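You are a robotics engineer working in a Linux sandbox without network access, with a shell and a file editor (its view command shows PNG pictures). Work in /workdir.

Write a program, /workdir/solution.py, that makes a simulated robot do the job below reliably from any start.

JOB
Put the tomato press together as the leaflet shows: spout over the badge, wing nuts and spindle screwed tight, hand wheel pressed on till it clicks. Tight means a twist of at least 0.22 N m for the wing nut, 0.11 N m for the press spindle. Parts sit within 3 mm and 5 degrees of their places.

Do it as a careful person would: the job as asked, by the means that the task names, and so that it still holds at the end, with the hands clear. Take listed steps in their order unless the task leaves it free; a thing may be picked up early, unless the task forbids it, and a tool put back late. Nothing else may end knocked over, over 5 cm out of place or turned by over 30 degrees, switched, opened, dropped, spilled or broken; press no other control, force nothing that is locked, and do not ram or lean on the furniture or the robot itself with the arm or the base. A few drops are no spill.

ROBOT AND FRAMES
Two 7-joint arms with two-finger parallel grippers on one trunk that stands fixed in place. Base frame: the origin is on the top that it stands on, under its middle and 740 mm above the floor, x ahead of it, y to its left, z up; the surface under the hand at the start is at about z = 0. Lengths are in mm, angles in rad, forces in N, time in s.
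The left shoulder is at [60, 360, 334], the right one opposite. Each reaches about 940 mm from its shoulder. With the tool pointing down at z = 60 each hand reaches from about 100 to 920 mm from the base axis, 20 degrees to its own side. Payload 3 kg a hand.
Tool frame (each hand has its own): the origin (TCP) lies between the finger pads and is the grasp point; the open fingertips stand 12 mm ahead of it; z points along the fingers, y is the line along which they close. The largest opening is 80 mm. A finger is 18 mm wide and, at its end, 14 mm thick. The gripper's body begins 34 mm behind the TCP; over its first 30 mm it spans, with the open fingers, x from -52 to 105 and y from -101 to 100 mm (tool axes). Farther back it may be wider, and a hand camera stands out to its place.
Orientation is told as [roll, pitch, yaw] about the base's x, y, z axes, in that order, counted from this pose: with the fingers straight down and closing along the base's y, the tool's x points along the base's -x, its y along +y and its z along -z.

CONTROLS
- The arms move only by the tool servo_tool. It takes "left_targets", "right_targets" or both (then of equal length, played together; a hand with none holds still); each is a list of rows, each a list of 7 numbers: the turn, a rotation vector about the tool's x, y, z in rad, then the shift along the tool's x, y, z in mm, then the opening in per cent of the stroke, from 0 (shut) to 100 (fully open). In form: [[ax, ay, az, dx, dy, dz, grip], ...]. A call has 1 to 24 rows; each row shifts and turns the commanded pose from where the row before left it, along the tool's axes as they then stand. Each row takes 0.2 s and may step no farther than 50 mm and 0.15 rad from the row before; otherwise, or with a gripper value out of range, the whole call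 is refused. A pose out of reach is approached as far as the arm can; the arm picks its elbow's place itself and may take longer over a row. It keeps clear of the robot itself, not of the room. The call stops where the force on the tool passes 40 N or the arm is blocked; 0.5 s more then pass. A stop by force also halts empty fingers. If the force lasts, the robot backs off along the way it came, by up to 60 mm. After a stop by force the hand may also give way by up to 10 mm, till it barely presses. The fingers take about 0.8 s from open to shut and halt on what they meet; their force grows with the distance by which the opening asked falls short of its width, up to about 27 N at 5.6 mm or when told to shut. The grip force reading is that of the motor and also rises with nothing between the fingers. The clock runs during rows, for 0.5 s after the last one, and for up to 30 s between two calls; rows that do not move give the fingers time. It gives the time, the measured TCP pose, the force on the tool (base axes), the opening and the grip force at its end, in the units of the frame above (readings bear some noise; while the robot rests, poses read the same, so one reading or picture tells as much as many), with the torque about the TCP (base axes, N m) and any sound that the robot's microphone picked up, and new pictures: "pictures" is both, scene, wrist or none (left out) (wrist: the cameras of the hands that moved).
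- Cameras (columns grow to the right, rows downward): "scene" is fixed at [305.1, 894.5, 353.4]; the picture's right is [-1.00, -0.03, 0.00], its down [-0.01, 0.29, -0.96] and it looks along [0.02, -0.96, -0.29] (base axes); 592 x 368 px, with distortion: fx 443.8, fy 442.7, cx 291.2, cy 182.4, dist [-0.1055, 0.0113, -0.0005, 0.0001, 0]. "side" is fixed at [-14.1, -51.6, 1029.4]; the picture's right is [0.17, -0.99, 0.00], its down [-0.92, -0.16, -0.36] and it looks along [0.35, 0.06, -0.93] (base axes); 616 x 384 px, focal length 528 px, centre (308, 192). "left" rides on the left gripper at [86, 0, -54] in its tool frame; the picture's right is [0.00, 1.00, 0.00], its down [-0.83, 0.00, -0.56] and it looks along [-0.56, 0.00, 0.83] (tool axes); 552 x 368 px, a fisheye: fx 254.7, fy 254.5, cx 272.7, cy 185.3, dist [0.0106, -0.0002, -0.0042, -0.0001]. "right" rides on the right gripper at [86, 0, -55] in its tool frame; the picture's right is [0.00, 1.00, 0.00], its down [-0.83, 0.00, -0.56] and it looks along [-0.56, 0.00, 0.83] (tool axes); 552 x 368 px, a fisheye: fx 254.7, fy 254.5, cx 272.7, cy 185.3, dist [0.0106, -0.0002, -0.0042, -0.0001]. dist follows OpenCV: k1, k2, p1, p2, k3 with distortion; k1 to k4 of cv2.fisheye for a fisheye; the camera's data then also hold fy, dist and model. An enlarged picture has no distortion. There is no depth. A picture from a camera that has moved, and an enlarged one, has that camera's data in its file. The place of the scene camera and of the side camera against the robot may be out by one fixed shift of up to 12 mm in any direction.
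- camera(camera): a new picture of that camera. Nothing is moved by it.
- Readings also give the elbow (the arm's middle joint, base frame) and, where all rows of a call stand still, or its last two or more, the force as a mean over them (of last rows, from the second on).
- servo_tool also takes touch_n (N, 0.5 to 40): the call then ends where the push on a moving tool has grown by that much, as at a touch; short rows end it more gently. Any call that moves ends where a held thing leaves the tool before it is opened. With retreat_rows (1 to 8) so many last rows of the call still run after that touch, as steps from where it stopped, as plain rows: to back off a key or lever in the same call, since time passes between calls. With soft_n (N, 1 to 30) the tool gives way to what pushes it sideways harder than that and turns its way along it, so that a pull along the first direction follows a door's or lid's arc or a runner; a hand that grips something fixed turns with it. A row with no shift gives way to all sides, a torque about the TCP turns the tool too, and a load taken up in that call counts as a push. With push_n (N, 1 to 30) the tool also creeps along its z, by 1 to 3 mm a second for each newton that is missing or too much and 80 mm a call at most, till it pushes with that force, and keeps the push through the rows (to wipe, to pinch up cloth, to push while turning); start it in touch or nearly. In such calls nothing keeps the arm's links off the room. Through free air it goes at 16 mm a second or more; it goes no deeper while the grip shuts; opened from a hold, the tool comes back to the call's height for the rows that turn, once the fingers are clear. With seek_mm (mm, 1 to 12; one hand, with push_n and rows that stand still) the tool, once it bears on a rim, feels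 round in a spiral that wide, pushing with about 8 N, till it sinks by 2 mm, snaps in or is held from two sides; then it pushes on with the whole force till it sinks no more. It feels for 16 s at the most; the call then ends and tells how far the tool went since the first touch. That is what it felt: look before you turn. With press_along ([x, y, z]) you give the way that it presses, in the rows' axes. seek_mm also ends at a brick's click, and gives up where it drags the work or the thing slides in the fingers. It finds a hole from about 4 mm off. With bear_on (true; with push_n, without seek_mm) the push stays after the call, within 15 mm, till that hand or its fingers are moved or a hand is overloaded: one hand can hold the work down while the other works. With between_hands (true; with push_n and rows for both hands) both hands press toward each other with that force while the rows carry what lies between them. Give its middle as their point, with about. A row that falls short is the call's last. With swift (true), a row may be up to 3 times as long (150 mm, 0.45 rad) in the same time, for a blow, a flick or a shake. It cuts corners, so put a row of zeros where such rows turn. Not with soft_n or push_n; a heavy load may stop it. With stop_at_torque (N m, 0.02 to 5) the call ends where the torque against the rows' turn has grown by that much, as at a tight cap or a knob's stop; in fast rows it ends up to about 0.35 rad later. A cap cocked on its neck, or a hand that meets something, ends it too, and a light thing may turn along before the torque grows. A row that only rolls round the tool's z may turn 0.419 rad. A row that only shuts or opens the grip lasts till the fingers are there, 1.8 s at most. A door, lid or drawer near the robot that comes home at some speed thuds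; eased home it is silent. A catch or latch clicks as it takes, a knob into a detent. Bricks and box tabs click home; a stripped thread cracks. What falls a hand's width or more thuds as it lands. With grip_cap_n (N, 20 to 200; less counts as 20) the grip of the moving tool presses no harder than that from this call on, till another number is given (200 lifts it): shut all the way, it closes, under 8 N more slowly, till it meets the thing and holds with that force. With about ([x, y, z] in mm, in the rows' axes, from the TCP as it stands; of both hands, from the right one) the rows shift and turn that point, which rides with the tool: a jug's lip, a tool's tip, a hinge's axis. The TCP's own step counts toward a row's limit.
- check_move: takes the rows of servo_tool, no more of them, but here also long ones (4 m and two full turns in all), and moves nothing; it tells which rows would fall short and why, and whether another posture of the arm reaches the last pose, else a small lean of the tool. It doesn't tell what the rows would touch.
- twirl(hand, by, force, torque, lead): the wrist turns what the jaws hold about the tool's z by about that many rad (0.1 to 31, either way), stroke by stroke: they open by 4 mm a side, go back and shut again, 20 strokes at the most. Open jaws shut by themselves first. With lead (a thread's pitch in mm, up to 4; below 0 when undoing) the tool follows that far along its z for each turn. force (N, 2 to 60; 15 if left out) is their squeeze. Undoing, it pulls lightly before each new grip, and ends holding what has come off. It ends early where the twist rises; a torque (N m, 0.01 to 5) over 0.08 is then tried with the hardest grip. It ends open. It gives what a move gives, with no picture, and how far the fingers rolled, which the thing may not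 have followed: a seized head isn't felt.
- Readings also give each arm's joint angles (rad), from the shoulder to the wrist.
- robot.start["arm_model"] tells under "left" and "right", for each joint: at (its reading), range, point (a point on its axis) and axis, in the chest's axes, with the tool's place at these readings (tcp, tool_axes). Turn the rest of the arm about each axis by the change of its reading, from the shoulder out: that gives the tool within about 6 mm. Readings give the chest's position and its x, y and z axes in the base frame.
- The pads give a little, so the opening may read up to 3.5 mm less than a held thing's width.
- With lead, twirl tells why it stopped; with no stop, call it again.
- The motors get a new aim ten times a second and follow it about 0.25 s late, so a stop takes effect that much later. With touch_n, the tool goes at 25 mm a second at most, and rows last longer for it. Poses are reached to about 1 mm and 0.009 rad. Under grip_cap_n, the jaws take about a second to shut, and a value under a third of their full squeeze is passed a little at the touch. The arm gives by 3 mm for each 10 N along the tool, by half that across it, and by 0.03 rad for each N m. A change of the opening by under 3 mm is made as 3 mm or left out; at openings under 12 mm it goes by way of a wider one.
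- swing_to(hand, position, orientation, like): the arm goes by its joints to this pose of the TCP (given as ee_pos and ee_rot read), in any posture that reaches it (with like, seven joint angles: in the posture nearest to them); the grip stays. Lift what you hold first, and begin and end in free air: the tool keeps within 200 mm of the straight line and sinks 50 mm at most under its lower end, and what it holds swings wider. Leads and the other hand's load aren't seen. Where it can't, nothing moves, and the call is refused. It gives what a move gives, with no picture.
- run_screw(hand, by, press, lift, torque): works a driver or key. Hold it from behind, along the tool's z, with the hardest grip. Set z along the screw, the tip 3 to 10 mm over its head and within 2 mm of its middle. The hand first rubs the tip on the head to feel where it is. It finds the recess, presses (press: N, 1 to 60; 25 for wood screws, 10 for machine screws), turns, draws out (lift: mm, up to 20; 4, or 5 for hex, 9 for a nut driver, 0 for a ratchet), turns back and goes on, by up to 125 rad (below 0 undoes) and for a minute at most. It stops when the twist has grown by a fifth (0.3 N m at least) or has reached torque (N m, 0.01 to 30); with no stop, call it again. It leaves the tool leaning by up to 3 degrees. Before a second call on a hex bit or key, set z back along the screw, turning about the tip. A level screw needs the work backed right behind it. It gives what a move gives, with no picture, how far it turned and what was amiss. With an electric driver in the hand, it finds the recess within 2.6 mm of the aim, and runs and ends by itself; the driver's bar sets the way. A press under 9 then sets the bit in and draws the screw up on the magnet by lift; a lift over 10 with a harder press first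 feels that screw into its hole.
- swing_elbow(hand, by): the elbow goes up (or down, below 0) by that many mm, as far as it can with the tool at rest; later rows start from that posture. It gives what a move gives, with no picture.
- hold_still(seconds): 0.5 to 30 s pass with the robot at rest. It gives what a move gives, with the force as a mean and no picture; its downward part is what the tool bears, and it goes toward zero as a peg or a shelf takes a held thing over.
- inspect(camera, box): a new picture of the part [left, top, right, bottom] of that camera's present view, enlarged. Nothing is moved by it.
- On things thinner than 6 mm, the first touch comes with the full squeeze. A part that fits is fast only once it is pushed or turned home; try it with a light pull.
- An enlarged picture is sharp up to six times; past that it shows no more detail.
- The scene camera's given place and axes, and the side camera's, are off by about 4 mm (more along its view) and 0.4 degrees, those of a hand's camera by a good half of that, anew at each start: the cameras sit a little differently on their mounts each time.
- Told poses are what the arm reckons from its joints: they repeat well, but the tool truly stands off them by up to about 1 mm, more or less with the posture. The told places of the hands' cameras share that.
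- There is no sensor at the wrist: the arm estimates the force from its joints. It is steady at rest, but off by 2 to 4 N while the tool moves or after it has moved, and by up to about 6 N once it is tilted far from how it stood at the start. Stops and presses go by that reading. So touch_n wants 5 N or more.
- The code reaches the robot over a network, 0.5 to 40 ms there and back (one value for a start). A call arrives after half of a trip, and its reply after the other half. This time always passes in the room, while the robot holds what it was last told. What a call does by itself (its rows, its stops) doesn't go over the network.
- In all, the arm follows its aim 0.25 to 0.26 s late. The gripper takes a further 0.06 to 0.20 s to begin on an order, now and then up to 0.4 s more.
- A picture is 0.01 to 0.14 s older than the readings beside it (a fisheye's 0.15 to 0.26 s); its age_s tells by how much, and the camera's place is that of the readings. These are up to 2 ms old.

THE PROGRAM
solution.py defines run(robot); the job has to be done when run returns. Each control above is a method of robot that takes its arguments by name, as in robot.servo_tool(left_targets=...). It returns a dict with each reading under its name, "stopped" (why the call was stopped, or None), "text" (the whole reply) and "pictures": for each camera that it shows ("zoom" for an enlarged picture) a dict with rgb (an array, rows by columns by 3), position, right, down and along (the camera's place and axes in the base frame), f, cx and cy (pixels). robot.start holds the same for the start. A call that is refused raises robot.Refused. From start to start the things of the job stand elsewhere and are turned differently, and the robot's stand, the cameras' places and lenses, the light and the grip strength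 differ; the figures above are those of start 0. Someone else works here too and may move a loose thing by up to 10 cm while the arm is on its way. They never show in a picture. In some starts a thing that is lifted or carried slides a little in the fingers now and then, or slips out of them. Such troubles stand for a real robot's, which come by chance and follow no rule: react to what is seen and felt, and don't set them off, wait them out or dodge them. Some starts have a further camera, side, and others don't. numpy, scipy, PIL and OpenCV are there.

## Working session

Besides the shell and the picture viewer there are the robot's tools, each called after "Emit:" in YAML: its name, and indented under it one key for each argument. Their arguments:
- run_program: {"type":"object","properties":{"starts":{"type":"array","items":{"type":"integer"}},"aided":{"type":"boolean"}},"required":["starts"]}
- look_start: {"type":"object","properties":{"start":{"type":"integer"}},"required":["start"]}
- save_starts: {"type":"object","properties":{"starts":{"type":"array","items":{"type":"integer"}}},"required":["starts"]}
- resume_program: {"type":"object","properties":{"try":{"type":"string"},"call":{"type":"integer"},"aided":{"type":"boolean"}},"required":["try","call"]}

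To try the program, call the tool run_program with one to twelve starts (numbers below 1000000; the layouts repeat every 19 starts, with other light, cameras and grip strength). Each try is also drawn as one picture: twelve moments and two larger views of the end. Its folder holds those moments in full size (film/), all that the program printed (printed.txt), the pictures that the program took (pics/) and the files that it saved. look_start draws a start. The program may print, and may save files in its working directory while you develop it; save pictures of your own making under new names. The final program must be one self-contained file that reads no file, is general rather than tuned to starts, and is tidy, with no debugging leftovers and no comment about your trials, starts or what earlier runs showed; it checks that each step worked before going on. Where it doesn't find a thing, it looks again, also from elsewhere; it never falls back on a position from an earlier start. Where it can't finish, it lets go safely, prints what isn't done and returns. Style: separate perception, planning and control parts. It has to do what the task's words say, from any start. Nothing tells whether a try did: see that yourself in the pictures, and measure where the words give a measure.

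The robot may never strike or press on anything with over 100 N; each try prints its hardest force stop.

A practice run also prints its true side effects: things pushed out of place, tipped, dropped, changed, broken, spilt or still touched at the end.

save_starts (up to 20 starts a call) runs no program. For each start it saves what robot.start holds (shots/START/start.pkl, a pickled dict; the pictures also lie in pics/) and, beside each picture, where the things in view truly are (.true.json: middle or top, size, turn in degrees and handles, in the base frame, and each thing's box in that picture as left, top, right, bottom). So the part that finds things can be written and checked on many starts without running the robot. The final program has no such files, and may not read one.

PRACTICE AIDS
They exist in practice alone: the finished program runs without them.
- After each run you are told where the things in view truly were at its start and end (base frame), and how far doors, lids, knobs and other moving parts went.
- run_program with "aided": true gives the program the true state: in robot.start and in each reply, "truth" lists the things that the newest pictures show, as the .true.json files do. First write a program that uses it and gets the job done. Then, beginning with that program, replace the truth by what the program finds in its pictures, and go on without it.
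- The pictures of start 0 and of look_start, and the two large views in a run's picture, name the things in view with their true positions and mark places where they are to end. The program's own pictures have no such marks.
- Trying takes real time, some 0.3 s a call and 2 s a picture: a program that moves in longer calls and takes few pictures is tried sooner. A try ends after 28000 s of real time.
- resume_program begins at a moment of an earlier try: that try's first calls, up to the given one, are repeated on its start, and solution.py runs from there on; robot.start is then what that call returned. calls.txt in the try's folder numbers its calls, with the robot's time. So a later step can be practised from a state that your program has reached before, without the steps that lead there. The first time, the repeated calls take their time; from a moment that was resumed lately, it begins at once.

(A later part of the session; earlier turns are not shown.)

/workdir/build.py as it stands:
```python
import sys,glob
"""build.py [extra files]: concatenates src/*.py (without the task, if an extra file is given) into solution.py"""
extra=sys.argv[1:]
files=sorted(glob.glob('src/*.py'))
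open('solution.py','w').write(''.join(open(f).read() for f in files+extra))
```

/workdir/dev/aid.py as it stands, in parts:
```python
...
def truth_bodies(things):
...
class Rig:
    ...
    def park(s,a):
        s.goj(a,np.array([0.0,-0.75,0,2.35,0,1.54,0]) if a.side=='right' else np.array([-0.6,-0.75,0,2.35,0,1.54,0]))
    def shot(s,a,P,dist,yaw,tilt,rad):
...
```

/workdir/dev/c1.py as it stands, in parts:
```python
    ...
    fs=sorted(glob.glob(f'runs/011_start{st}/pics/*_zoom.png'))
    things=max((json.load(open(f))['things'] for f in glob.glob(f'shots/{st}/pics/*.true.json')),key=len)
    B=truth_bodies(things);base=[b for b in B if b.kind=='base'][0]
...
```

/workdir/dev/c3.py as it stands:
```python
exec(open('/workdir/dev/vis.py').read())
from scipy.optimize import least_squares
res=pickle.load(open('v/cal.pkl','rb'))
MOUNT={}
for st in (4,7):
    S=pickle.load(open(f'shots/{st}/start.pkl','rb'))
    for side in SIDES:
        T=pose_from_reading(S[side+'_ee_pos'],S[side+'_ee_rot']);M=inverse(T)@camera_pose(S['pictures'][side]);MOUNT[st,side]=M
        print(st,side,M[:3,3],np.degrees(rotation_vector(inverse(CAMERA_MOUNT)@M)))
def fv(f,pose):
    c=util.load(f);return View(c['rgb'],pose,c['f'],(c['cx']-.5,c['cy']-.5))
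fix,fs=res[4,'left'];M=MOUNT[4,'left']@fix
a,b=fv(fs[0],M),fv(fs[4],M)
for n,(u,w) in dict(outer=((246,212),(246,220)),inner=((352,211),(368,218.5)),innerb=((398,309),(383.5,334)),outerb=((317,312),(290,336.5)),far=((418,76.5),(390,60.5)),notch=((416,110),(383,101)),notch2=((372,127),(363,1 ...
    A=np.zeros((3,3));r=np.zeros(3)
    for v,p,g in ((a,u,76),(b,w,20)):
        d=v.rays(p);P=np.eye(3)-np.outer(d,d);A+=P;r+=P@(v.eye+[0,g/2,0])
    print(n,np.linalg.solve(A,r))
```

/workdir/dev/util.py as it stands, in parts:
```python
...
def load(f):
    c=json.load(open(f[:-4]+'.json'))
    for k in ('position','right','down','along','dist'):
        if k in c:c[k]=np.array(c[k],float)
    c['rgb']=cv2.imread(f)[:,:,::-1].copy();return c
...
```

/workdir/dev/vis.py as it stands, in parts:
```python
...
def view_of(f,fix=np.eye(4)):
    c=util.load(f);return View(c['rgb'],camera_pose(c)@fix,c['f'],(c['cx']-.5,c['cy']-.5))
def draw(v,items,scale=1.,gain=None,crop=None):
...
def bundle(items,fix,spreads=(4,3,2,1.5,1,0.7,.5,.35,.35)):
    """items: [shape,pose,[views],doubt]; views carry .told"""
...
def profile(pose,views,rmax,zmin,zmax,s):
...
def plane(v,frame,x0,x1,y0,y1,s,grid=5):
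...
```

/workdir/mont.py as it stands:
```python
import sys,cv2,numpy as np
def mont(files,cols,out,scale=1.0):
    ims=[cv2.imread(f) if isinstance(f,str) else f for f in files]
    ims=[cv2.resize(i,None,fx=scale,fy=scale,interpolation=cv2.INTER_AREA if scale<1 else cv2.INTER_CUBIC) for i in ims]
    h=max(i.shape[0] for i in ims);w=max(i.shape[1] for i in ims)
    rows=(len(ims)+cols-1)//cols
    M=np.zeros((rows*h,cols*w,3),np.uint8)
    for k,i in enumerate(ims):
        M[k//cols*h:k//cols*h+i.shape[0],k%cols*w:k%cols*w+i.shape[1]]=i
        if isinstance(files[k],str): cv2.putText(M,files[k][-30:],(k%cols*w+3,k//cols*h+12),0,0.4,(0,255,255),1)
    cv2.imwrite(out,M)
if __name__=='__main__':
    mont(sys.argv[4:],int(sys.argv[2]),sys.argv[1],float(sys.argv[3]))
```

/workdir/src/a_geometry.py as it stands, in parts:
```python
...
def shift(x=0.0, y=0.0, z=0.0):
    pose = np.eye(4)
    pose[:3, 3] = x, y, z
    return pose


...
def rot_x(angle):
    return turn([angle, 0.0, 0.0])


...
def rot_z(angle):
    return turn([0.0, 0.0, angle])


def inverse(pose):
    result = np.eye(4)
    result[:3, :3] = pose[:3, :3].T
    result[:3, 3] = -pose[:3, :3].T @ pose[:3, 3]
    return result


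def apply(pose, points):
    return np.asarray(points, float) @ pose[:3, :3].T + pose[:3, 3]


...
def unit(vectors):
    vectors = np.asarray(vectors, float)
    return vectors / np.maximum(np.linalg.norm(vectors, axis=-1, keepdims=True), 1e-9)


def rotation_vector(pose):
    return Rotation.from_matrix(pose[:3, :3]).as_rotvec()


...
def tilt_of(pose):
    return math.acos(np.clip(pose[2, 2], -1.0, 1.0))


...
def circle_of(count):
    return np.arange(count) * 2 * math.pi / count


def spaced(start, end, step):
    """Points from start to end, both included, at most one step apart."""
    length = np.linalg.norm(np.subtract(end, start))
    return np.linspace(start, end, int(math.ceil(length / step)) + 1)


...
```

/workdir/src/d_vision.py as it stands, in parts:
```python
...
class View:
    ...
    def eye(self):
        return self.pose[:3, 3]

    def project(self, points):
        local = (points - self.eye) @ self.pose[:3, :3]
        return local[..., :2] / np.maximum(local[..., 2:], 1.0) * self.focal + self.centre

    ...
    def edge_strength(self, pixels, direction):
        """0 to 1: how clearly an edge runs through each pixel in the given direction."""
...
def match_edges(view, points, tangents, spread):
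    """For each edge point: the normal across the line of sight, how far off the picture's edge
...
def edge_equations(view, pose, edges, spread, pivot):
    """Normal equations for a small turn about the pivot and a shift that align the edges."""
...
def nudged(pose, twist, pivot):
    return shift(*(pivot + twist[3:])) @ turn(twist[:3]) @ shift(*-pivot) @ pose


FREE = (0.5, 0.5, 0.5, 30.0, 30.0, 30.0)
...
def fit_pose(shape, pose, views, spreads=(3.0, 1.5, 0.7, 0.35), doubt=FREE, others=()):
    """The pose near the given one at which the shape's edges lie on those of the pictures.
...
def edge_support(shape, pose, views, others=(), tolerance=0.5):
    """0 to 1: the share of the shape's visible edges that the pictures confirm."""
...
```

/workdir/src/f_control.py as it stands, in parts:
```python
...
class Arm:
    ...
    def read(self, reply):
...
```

View /workdir/v/a.png

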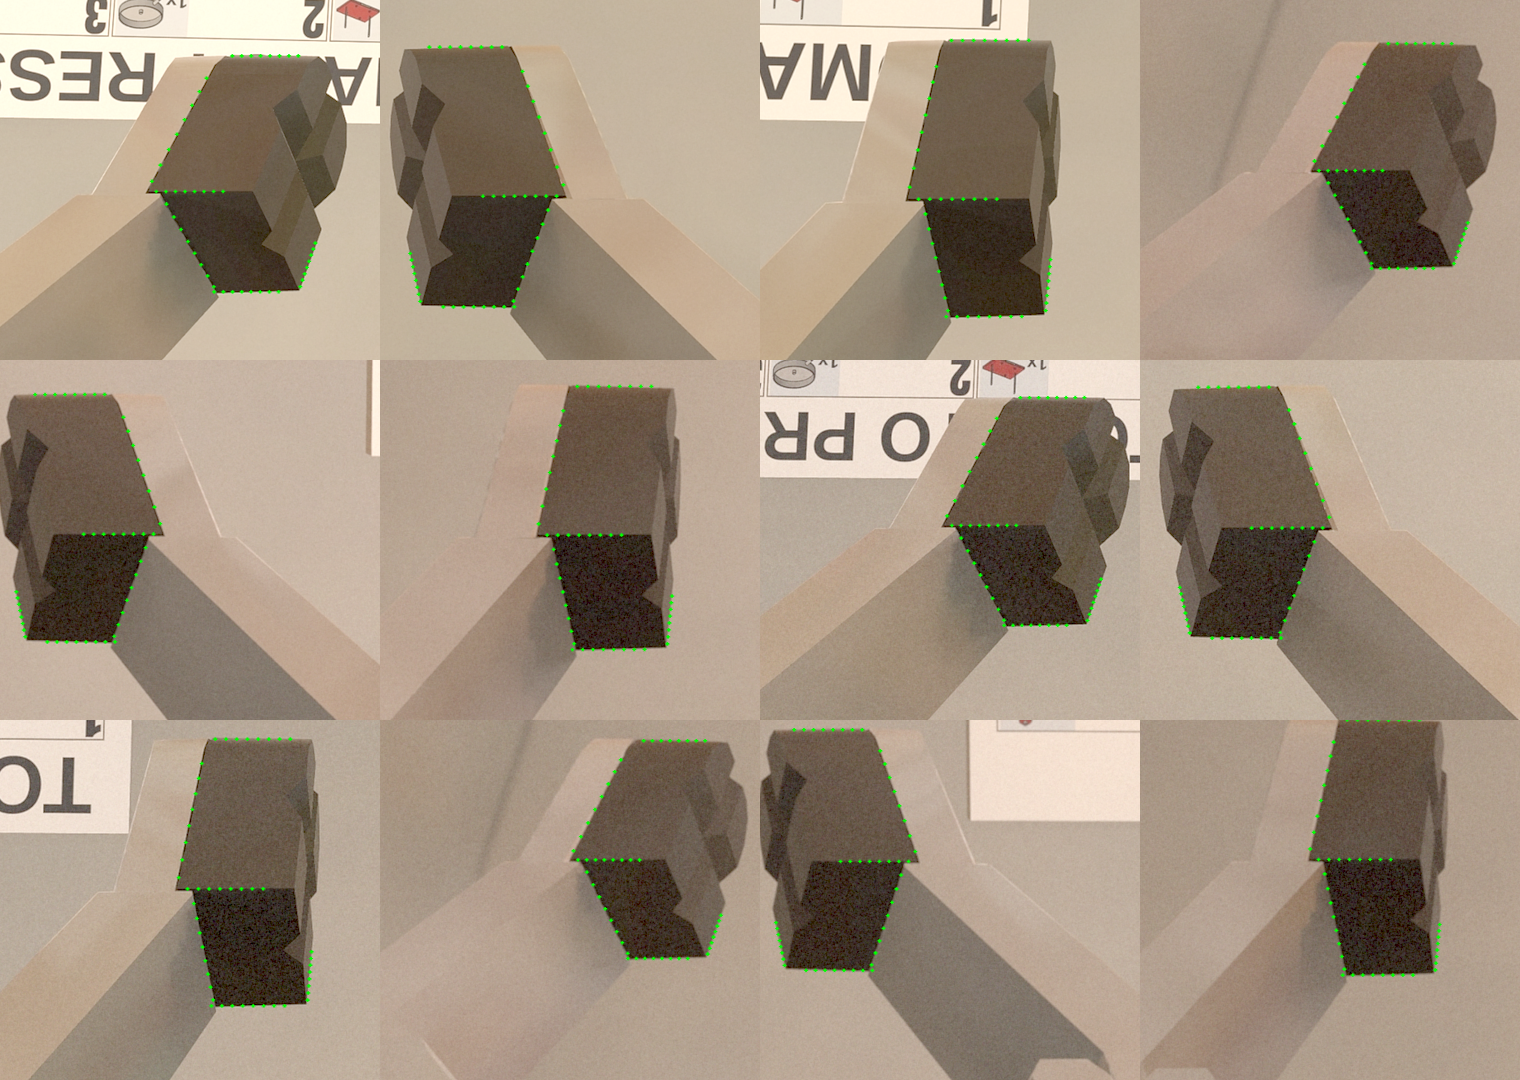

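```bash
cd /workdir
cat > /tmp/cal.py <<'EOF'


# Straight edges of a finger pad, in the finger's frame.
PAD_EDGES = np.array([
    [(8.8, 2.5, -5.3), (8.8, 8.5, -5.3)], [(-8.8, 2.0, -5.3), (-8.8, 8.5, -5.3)],
    [(8.8, 9.39, -4.3), (8.8, 9.39, 7.0)], [(6.8, 8.24, -5.3), (-7.8, 8.24, -5.3)],
    [(7.1, 2.0, 11.18), (7.1, 9.0, 11.18)], [(-8.8, 0.0, -4.8), (-8.8, 0.0, -0.3)]])


def pad_edges(gap, side):
    points = np.linspace(PAD_EDGES[:, 0], PAD_EDGES[:, 1], 8, axis=1).reshape(-1, 3) + [0, gap / 2, 0]
    tangents = np.repeat(unit(PAD_EDGES[:, 1] - PAD_EDGES[:, 0]), 8, axis=0)
    return points * [1, side, 1], tangents * [1, side, 1]


def true_mount(shots):
    """Where the camera sits on the hand, from pictures of the pads: (view in the tool frame, pad edges).
    Returns the correction to the told camera pose, and how well the pads fit."""
    told = shots[0][0].pose
    grid = np.stack(np.meshgrid(spaced(-6, 6, 0.3), spaced(-6, 6, 0.3), spaced(-10, 10, 1.0)), -1).reshape(-1, 3)
    offsets, score = grid @ told[:3, :3].T, 0.0
    for view, (points, tangents) in shots:
        direction = unit(view.project(points + tangents) - view.project(points))[::2]
        score = score + view.edge_strength(view.project(points[::2] + offsets[:, None]), direction).sum(1)
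    pads, total = shift(*offsets[np.argmax(score)]), np.zeros(6)
    prior = np.diag([1 / 0.002 ** 2] * 3 + [0.0] * 3)
    for spread in np.repeat((0.4, 0.25, 0.15, 0.1), 6):
        matrix, vector = prior + 0.01 * np.eye(6), -prior @ total
        for view, edges in shots:
            a, b = edge_equations(view, pads, edges, spread, np.zeros(3))
            matrix, vector = matrix + 4 * a, vector + 4 * b
        twist = np.linalg.solve(matrix, vector)
        pads, total = nudged(pads, twist, np.zeros(3)), total + twist
    support = np.mean([match_edges(view, apply(pads, p), t, 0.1)[2].mean() for view, (p, t) in shots])
    return inverse(told) @ inverse(pads) @ told, support
EOF
cat /tmp/cal.py >> src/d_vision.py
cat > dev/c5.py <<'EOF'
exec(open('/workdir/dev/c3.py').read().split("fix,fs=res")[0])
for k in res:
    fs=res[k][1];t=time.time()
    fix,s=true_mount([(fv(fs[j],MOUNT[k]),pad_edges((76,48,20)[j//2],(-1,1)[j%2])) for j in (0,1,4,5)])
    print(k,fix[:3,3],np.degrees(rotation_vector(fix)),s,time.time()-t)
EOF
python3 dev/c5.py
cat > dev/x5.py <<'EOF'
def run(robot):
    g=Rig(robot);L,R=g.arms['left'],g.arms['right']
    g.park(R)
    for P in ([344,288,8],):
        for yaw,tilt in ((0,.2),(1.5,.3),(-1.5,.3)): g.shot(L,P,420,yaw,tilt,230)
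    g.park(L)
    sl=max((b.middle for b in g.bodies if b.kind=='sleeve'),key=lambda p:p[1])
    for yaw,tilt in ((0,.2),(1.5,.3),(-1.5,.3)): g.shot(R,sl*[1,1,0]+[-20,-100,8],420,yaw,tilt,230)
    for k in ('wheel','button'):
        b=[b for b in g.bodies if b.kind==k][0]
        for yaw in (0,1.2,2.4,-1.2,-2.4):
            g.shot(R,b.middle,170,yaw,1.0,45 if k=='wheel' else 28)
EOF
python3 build.py dev/aid.py dev/x5.py
```

```text
4 left [ 84.817  -0.339 -53.961] [-0.062  0.059  0.046]
4 right [ 84.4   0.7 -52.7] [ 0.04  -0.015 -0.023]
7 left [ 85.302  -0.729 -53.9  ] [0.068 0.041 0.006]
7 right [ 84.704  -0.755 -52.902] [ 0.094 -0.003  0.007]
(4, 'left') [ 1.279 -0.594  2.538] [ 0.104 -0.053  0.055] 0.8855492943973301 0.5593819618225098
(4, 'right') [ 0.524 -0.193 -2.935] [-0.016  0.027  0.054] 0.8713753368836432 0.4581942558288574
(7, 'left') [ 0.06   1.048 -0.092] [ 0.011 -0.054  0.075] 0.8708376729016569 0.48297739028930664
(7, 'right') [ 1.683  2.    -5.008] [ 0.023 -0.103 -0.011] 0.8646884088860272 0.45710301399230957
```

Emit:
run_program:
  starts: [15,9]
  aided: true

```text
start 15: the program ran to its end; ended at 72 s after 51 calls; force stops 0; side effects: none; picture: runs/012_start15/film.png
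truly, at the start (base frame, mm): press base middle [227.0, 58.0, 78.0], turned 24.0 degrees; juice basin middle [398.0, 419.0, 21.0], turned -90.0 degrees; draining disc middle [263.0, 408.0, 19.0], turned -3.0 degrees; pierced drum middle [385.0, 244.0, 41.0], turned -93.0 degrees; pressing plate middle [267.0, 269.0, 40.0], turned -90.0 degrees; thrust button middle [229.0, -344.0, 12.0], turned -7.0 degrees; press crossbar middle [445.0, -272.0, 20.0], turned -69.0 degrees; column sleeve middle [360.0, -100.0, 63.0], turned -90.0 degrees; washer middle [270.0, -95.0, 18.0], turned -90.0 degrees; column sleeve middle [360.0, -155.0, 63.0], turned -90.0 degrees; washer middle [270.0, -145.0, 18.0], turned -90.0 degrees; wing nut middle [243.0, -205.0, 16.0], turned -98.0 degrees; wing nut middle [269.0, -271.0, 16.0], turned 45.0 degrees; press spindle middle [315.0, -210.0, 20.0], turned 81.0 degrees; hand wheel middle [341.0, -327.0, 22.0], turned -98.0 degrees; press leaflet middle [608.0, 126.0, 133.0], turned -90.0 degrees
truly, at the end (base frame, mm): press base middle [227.0, 58.0, 78.0], turned 24.0 degrees; juice basin middle [398.0, 419.0, 21.0], turned -90.0 degrees; draining disc middle [263.0, 408.0, 19.0], turned -3.0 degrees; pierced drum middle [385.0, 244.0, 41.0], turned -93.0 degrees; pressing plate middle [267.0, 269.0, 40.0], turned -90.0 degrees; thrust button middle [229.0, -344.0, 12.0], turned -7.0 degrees; press crossbar middle [445.0, -272.0, 20.0], turned -69.0 degrees; column sleeve middle [360.0, -100.0, 63.0], turned -90.0 degrees; washer middle [270.0, -95.0, 18.0], turned -90.0 degrees; column sleeve middle [360.0, -155.0, 63.0], turned -90.0 degrees; washer middle [270.0, -145.0, 18.0], turned -90.0 degrees; wing nut middle [243.0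, -205.0, 16.0], turned -98.0 degrees; wing nut middle [269.0, -271.0, 16.0], turned 45.0 degrees; press spindle middle [315.0, -210.0, 20.0], turned 81.0 degrees; hand wheel middle [341.0, -327.0, 22.0], turned -98.0 degrees; white peg board middle [340.0, -200.0, 21.0], turned -90.0 degrees
swing 1 2.73 dt 4.7 err [-0.15  0.    0.15 -0.    0.01  0.01 -0.01]
swing 2 1.73 dt 4.5 err [ 0.01  0.   -0.   -0.01 -0.06  0.    0.06]
the right arm cannot swing there: it found no way there; nothing moved
swing 2 0.91 dt 2.4 err [ 0.05  0.02 -0.05 -0.   -0.04  0.02  0.02]
swing 2 0.99 dt 2.1 err [-0.1   0.    0.1  -0.   -0.01  0.    0.01]
swing 2 0.84 dt 2.9 err [ 0.08  0.06 -0.09  0.01 -0.07 -0.03  0.06]
swing 2 0.86 dt 1.8 err [ 0.    0.1  -0.03  0.01 -0.05 -0.09  0.02]
swing 3 1.93 dt 3.8 err [ 0.03  0.08 -0.03  0.   -0.03 -0.07  0.01]
swing 3 1.12 dt 2.3 err [ 0.02  0.08 -0.03  0.01 -0.04 -0.08  0.01]
swing 1 4.43 dt 7.5 err [-0.01  0.1  -0.03  0.01 -0.07 -0.08  0.05]

start 9: the program ran to its end; ended at 84 s after 64 calls; force stops 0; side effects: none; picture: runs/012_start9/film.png
truly, at the start (base frame, mm): press base middle [326.0, -50.0, 78.0], turned 3.0 degrees; juice basin middle [440.0, 295.0, 21.0], turned -26.0 degrees; draining disc middle [257.0, 315.0, 19.0], turned -90.0 degrees; pierced drum middle [440.0, 112.0, 41.0], turned -60.0 degrees; pressing plate middle [270.0, 160.0, 40.0], turned -90.0 degrees; thrust button middle [243.0, -392.0, 15.0], turned -4.0 degrees; press crossbar middle [430.0, -300.0, 20.0], turned -90.0 degrees; column sleeve middle [360.0, -200.0, 63.0], turned -90.0 degrees; washer middle [270.0, -195.0, 18.0], turned -90.0 degrees; column sleeve middle [360.0, -255.0, 63.0], turned -90.0 degrees; washer middle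 [270.0, -245.0, 18.0], turned -90.0 degrees; wing nut middle [244.0, -314.0, 16.0], turned -79.0 degrees; wing nut middle [288.0, -359.0, 16.0], turned -87.0 degrees; press spindle middle [416.0, -429.0, 20.0], turned -151.0 degrees; hand wheel middle [339.0, -450.0, 18.0], turned 28.0 degrees; press leaflet middle [615.0, -35.0, 133.0], turned -90.0 degrees
truly, at the end (base frame, mm): press base middle [326.0, -50.0, 78.0], turned 3.0 degrees; juice basin middle [440.0, 295.0, 21.0], turned -26.0 degrees; draining disc middle [257.0, 315.0, 19.0], turned -90.0 degrees; pierced drum middle [440.0, 112.0, 41.0], turned -60.0 degrees; pressing plate middle [270.0, 160.0, 40.0], turned -90.0 degrees; thrust button middle [243.0, -392.0, 15.0], turned -4.0 degrees; press crossbar middle [430.0, -300.0, 20.0], turned -90.0 degrees; column sleeve middle [360.0, -200.0, 63.0], turned -90.0 degrees; washer middle [270.0, -195.0, 18.0], turned -90.0 degrees; column sleeve middle [360.0, -255.0, 63.0], turned -90.0 degrees; washer middle [270.0, -245.0, 18.0], turned -90.0 degrees; wing nut middle [244.0, -314.0, 16.0], turned -79.0 degrees; wing nut middle [288.0, -359.0, 16.0], turned -87.0 degrees; press spindle middle [416.0, -429.0, 20.0], turned -151.0 degrees; hand wheel middle [339.0, -450.0, 18.0], turned 28.0 degrees; white peg board middle [340.0, -300.0, 21.0], turned -90.0 degrees
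swing 1 3.28 dt 5.9 err [-0.    0.    0.01  0.01 -0.05  0.    0.07]
swing 2 2.14 dt 3.9 err [ 0.21  0.   -0.21  0.    0.01 -0.01 -0.01]
swing 2 1.93 dt 3.3 err [ 0.14  0.   -0.15 -0.   -0.01  0.01  0.01]
swing 4 0.47 dt 1.3 err [-0.01 -0.06 -0.    0.01 -0.03 -0.04  0.04]
the right arm cannot swing there: it found no way there; nothing moved
swing 3 0.3 dt 1.5 err [-0.06 -0.    0.06  0.    0.   -0.   -0.  ]
```

```bash
cd /workdir && python3 mont.py v/a.png 6 0.5 runs/012_start15/pics/*zoom.png runs/012_start9/pics/*zoom.png; python3 - <<'EOF'
import json,glob
names={}
for f in glob.glob('/workdir/shots/*/pics/*.true.json'):
    for t in json.load(open(f))['things']:
        names.setdefault(t['name'],t)
for k,v in names.items(): print(k,{a:b for a,b in v.items() if a not in('name','box')})
EOF
```

```text
press base {'centre': [245.0, 57.0, 78.0], 'size': [200.0, 138.0, 156.0], 'yaw': 165.0, 'tilt': 0, 'foot_top_z': [0.0, 156.0]}
juice basin {'centre': [454.0, 403.0, 21.0], 'size': [120.0, 144.0, 26.0], 'yaw': -78.0, 'tilt': 0, 'foot_top_z': [8.0, 34.0]}
draining disc {'centre': [259.0, 405.0, 19.0], 'size': [87.0, 87.0, 22.0], 'yaw': -87.0, 'tilt': 0, 'foot_top_z': [8.0, 30.0]}
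pierced drum {'centre': [425.0, 254.0, 41.0], 'size': [96.0, 96.0, 66.0], 'yaw': -87.0, 'tilt': 0, 'foot_top_z': [8.0, 74.0]}
pressing plate {'centre': [278.0, 239.0, 40.0], 'size': [87.0, 87.0, 64.0], 'yaw': 89.0, 'tilt': 0, 'foot_top_z': [8.0, 72.0]}
thrust button {'centre': [234.0, -288.0, 15.0], 'size': [24.0, 24.0, 14.0], 'yaw': -14.0, 'tilt': 0, 'foot_top_z': [8.0, 22.0]}
press crossbar {'centre': [439.0, -100.0, 20.0], 'size': [200.0, 32.0, 24.0], 'yaw': 77.0, 'tilt': 0, 'foot_top_z': [8.0, 32.0]}
column sleeve {'centre': [360.0, -100.0, 63.0], 'size': [20.0, 20.0, 110.0], 'yaw': -90.0, 'tilt': 0, 'foot_top_z': [8.0, 118.0]}
washer {'centre': [270.0, -95.0, 18.0], 'size': [22.0, 22.0, 3.0], 'yaw': -90.0, 'tilt': 0, 'foot_top_z': [16.0, 19.0]}
wing nut {'centre': [318.0, -167.0, 16.0], 'size': [42.0, 16.0, 21.0], 'yaw': 73.0, 'tilt': 90, 'foot_top_z': [8.0, 24.0]}
press spindle {'centre': [245.0, -205.0, 20.0], 'size': [24.0, 24.0, 65.0], 'yaw': -86.0, 'tilt': 90, 'foot_top_z': [8.0, 32.0]}
hand wheel {'centre': [352.0, -288.0, 22.0], 'size': [56.0, 56.0, 27.0], 'yaw': -90.0, 'tilt': 0, 'foot_top_z': [8.0, 35.0]}
press leaflet {'centre': [625.0, 40.0, 133.0], 'size': [420.0, 193.0, 265.0], 'yaw': -91.0, 'tilt': 0, 'foot_top_z': [0.0, 265.0]}
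```

View /workdir/v/a.png

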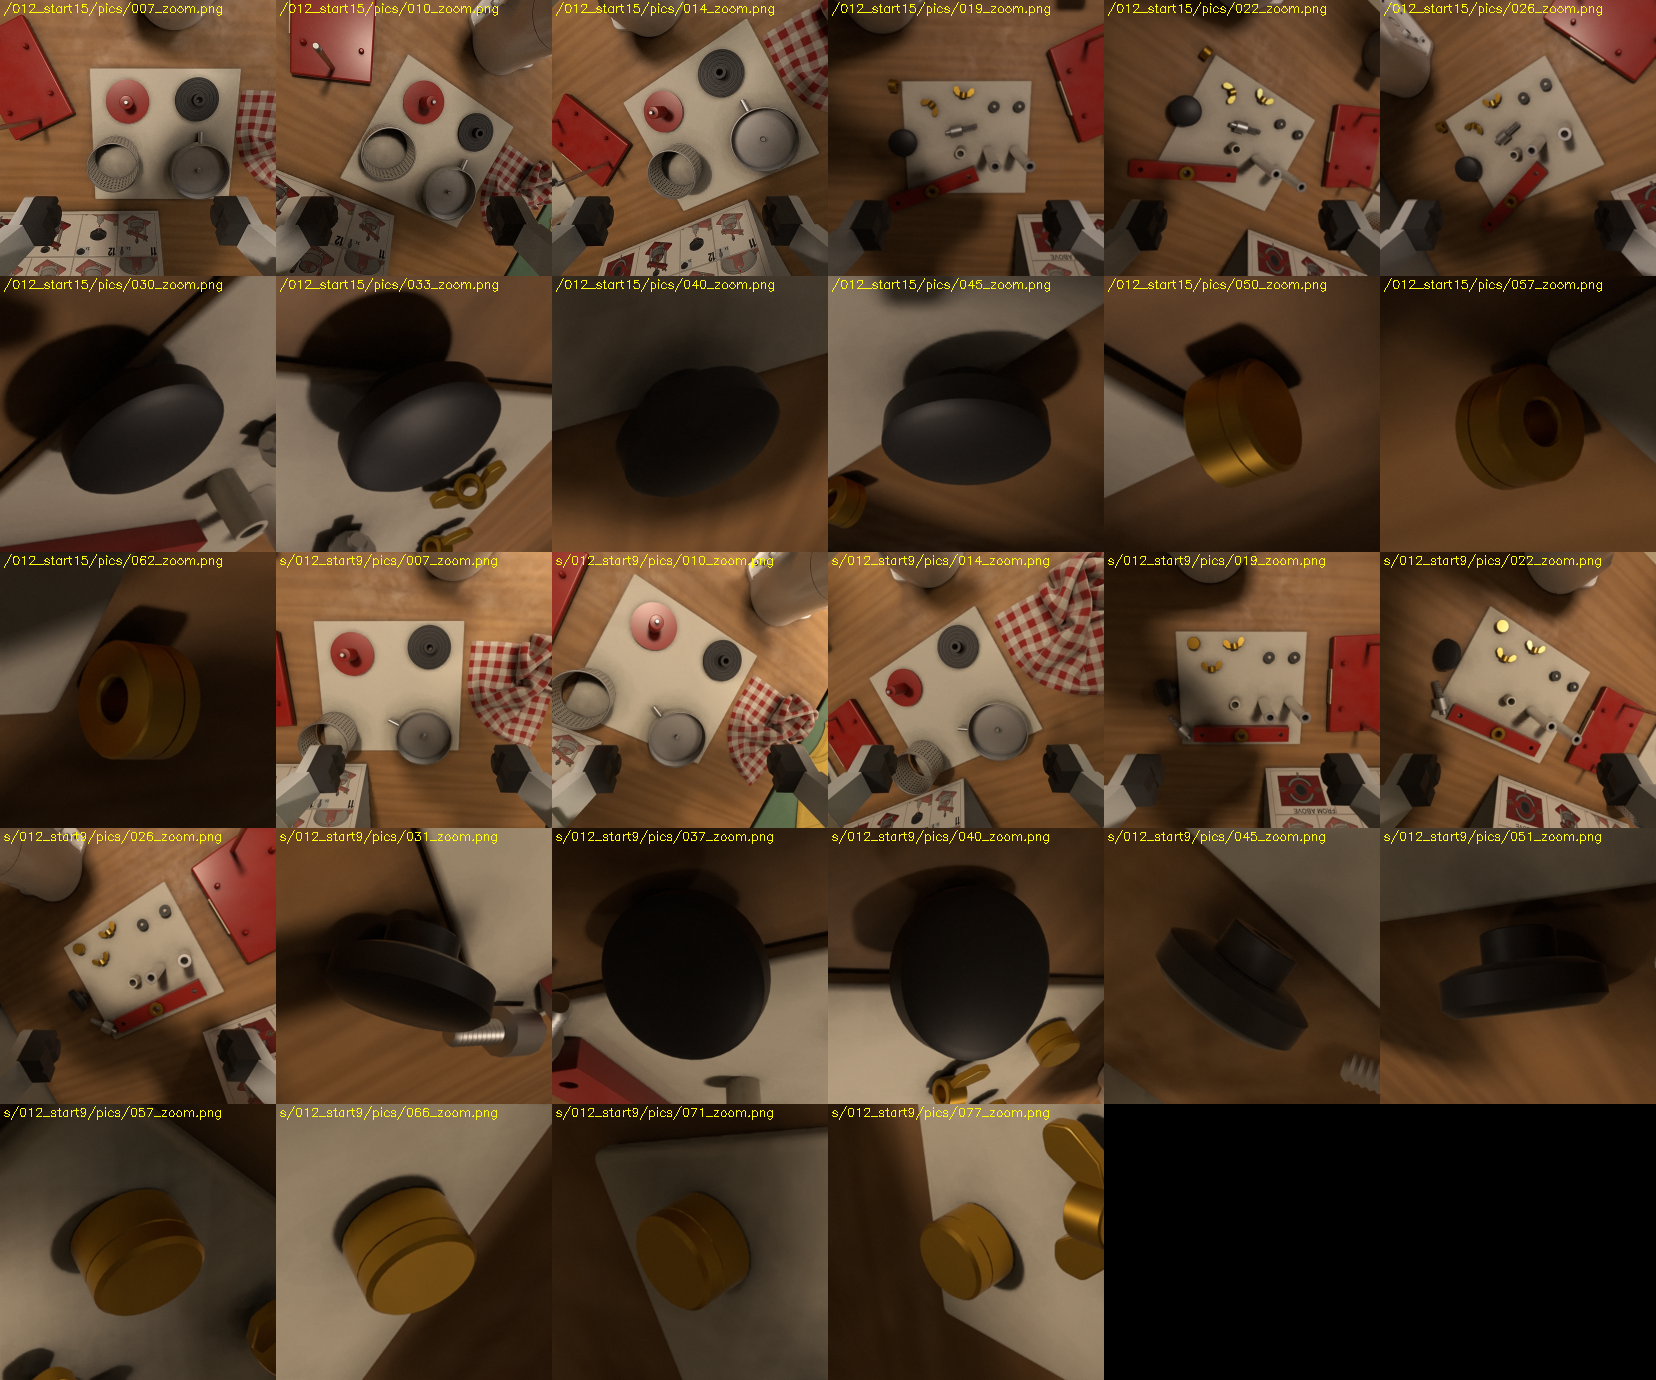

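```bash
cd /workdir && cat > dev/m3.py <<'EOF'
exec(open('/workdir/dev/vis.py').read())
def things(st): return truth_bodies(max((json.load(open(f))['things'] for f in glob.glob(f'shots/{st}/pics/*.true.json')),key=len))
ims=[]
for st,kind,ids in ((9,'wheel',(31,37,40,45,51)),(15,'wheel',(30,33,40,45)),(15,'button',(50,57,62)),(9,'button',(57,66,71,77))):
    V=[view_of(f'runs/012_start{st}/pics/{i:03d}_zoom.png') for i in ids]
    for v in V: v.told=v.pose.copy()
    b=[b for b in things(st) if b.kind==kind][0]
    best=None
    t=tilt_of(b.pose)
    for a in (circle_of(12) if t>.1 else [0]):
        p=shift(*b.middle)@rot_z(a)@rot_x(t)@shift(*-b.shape.middle)
        p=fit_pose(b.shape,p,V);s=edge_support(b.shape,p,V)
        if best is None or s>best[0]: best=(s,p)
    it=[[b.shape,best[1],V,FREE]];fix=bundle(it,np.eye(4),(1.5,1,.7,.5,.35));p=it[0][1]
    print(st,kind,best[0],edge_support(b.shape,p,V),apply(p,b.shape.middle),np.degrees(tilt_of(p)),fix[:3,3])
    im,pk=profile(p,V,32 if kind=='wheel' else 16,-3,30 if kind=='wheel' else 17,.1 if kind=='wheel' else .06);print(pk)
    ims+= [im]+[draw(v,[(b.shape,p)],.7) for v in V[-3:]]
mont.mont(ims,4,'v/a.png')
ims=[]
for st in (15,9):
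    V=[view_of(f'runs/012_start{st}/pics/{i:03d}_zoom.png') for i in (7,19)]
    y=300 if st==15 else 200
    ims.append(plane(V[0],shift(340,y+38,8),-160,160,-170,170,.45,20));ims.append(plane(V[1],shift(340,y-500,8),-160,160,-170,170,.45,20))
mont.mont(ims[:2],2,'v/b.png')
EOF
python3 dev/m3.py
```

```text
9 wheel 0.5917016995273369 0.6825290103675564 [ 338.384 -447.881   13.324] 41.06486378409613 [-2.779  2.508  1.25 ]
[(0.0, 28.1, 0.18), (1.7, 28.0, 0.17), (5.6, 27.9, 0.16), (28.2, 25.6, 0.4), (28.2, 16.2, 0.2), (12.4, 0.5, 0.16)]
15 wheel 0.5738616730044254 0.6957813593599521 [ 341.21  -327.867   19.296] 0.7242586858465265 [-2.838  2.94  -3.394]
[(28.1, 25.9, 0.54), (0.0, 5.8, 0.22)]
15 button 0.6444245087435015 0.834649436222602 [ 228.946 -344.669    8.346] 88.99853924664336 [-7.239 -5.298 -1.967]
[(12.1, 13.2, 0.42), (12.2, 9.0, 0.3), (4.7, 0.6, 0.45), (12.2, 0.3, 0.4)]
9 button 0.8008131430262533 0.8542699551750449 [ 242.095 -390.717   11.991] 0.26371485570507974 [ 0.129 -2.892  1.924]
[(12.1, 13.2, 0.56), (12.1, 8.5, 0.29), (11.9, 0.4, 0.36)]
```

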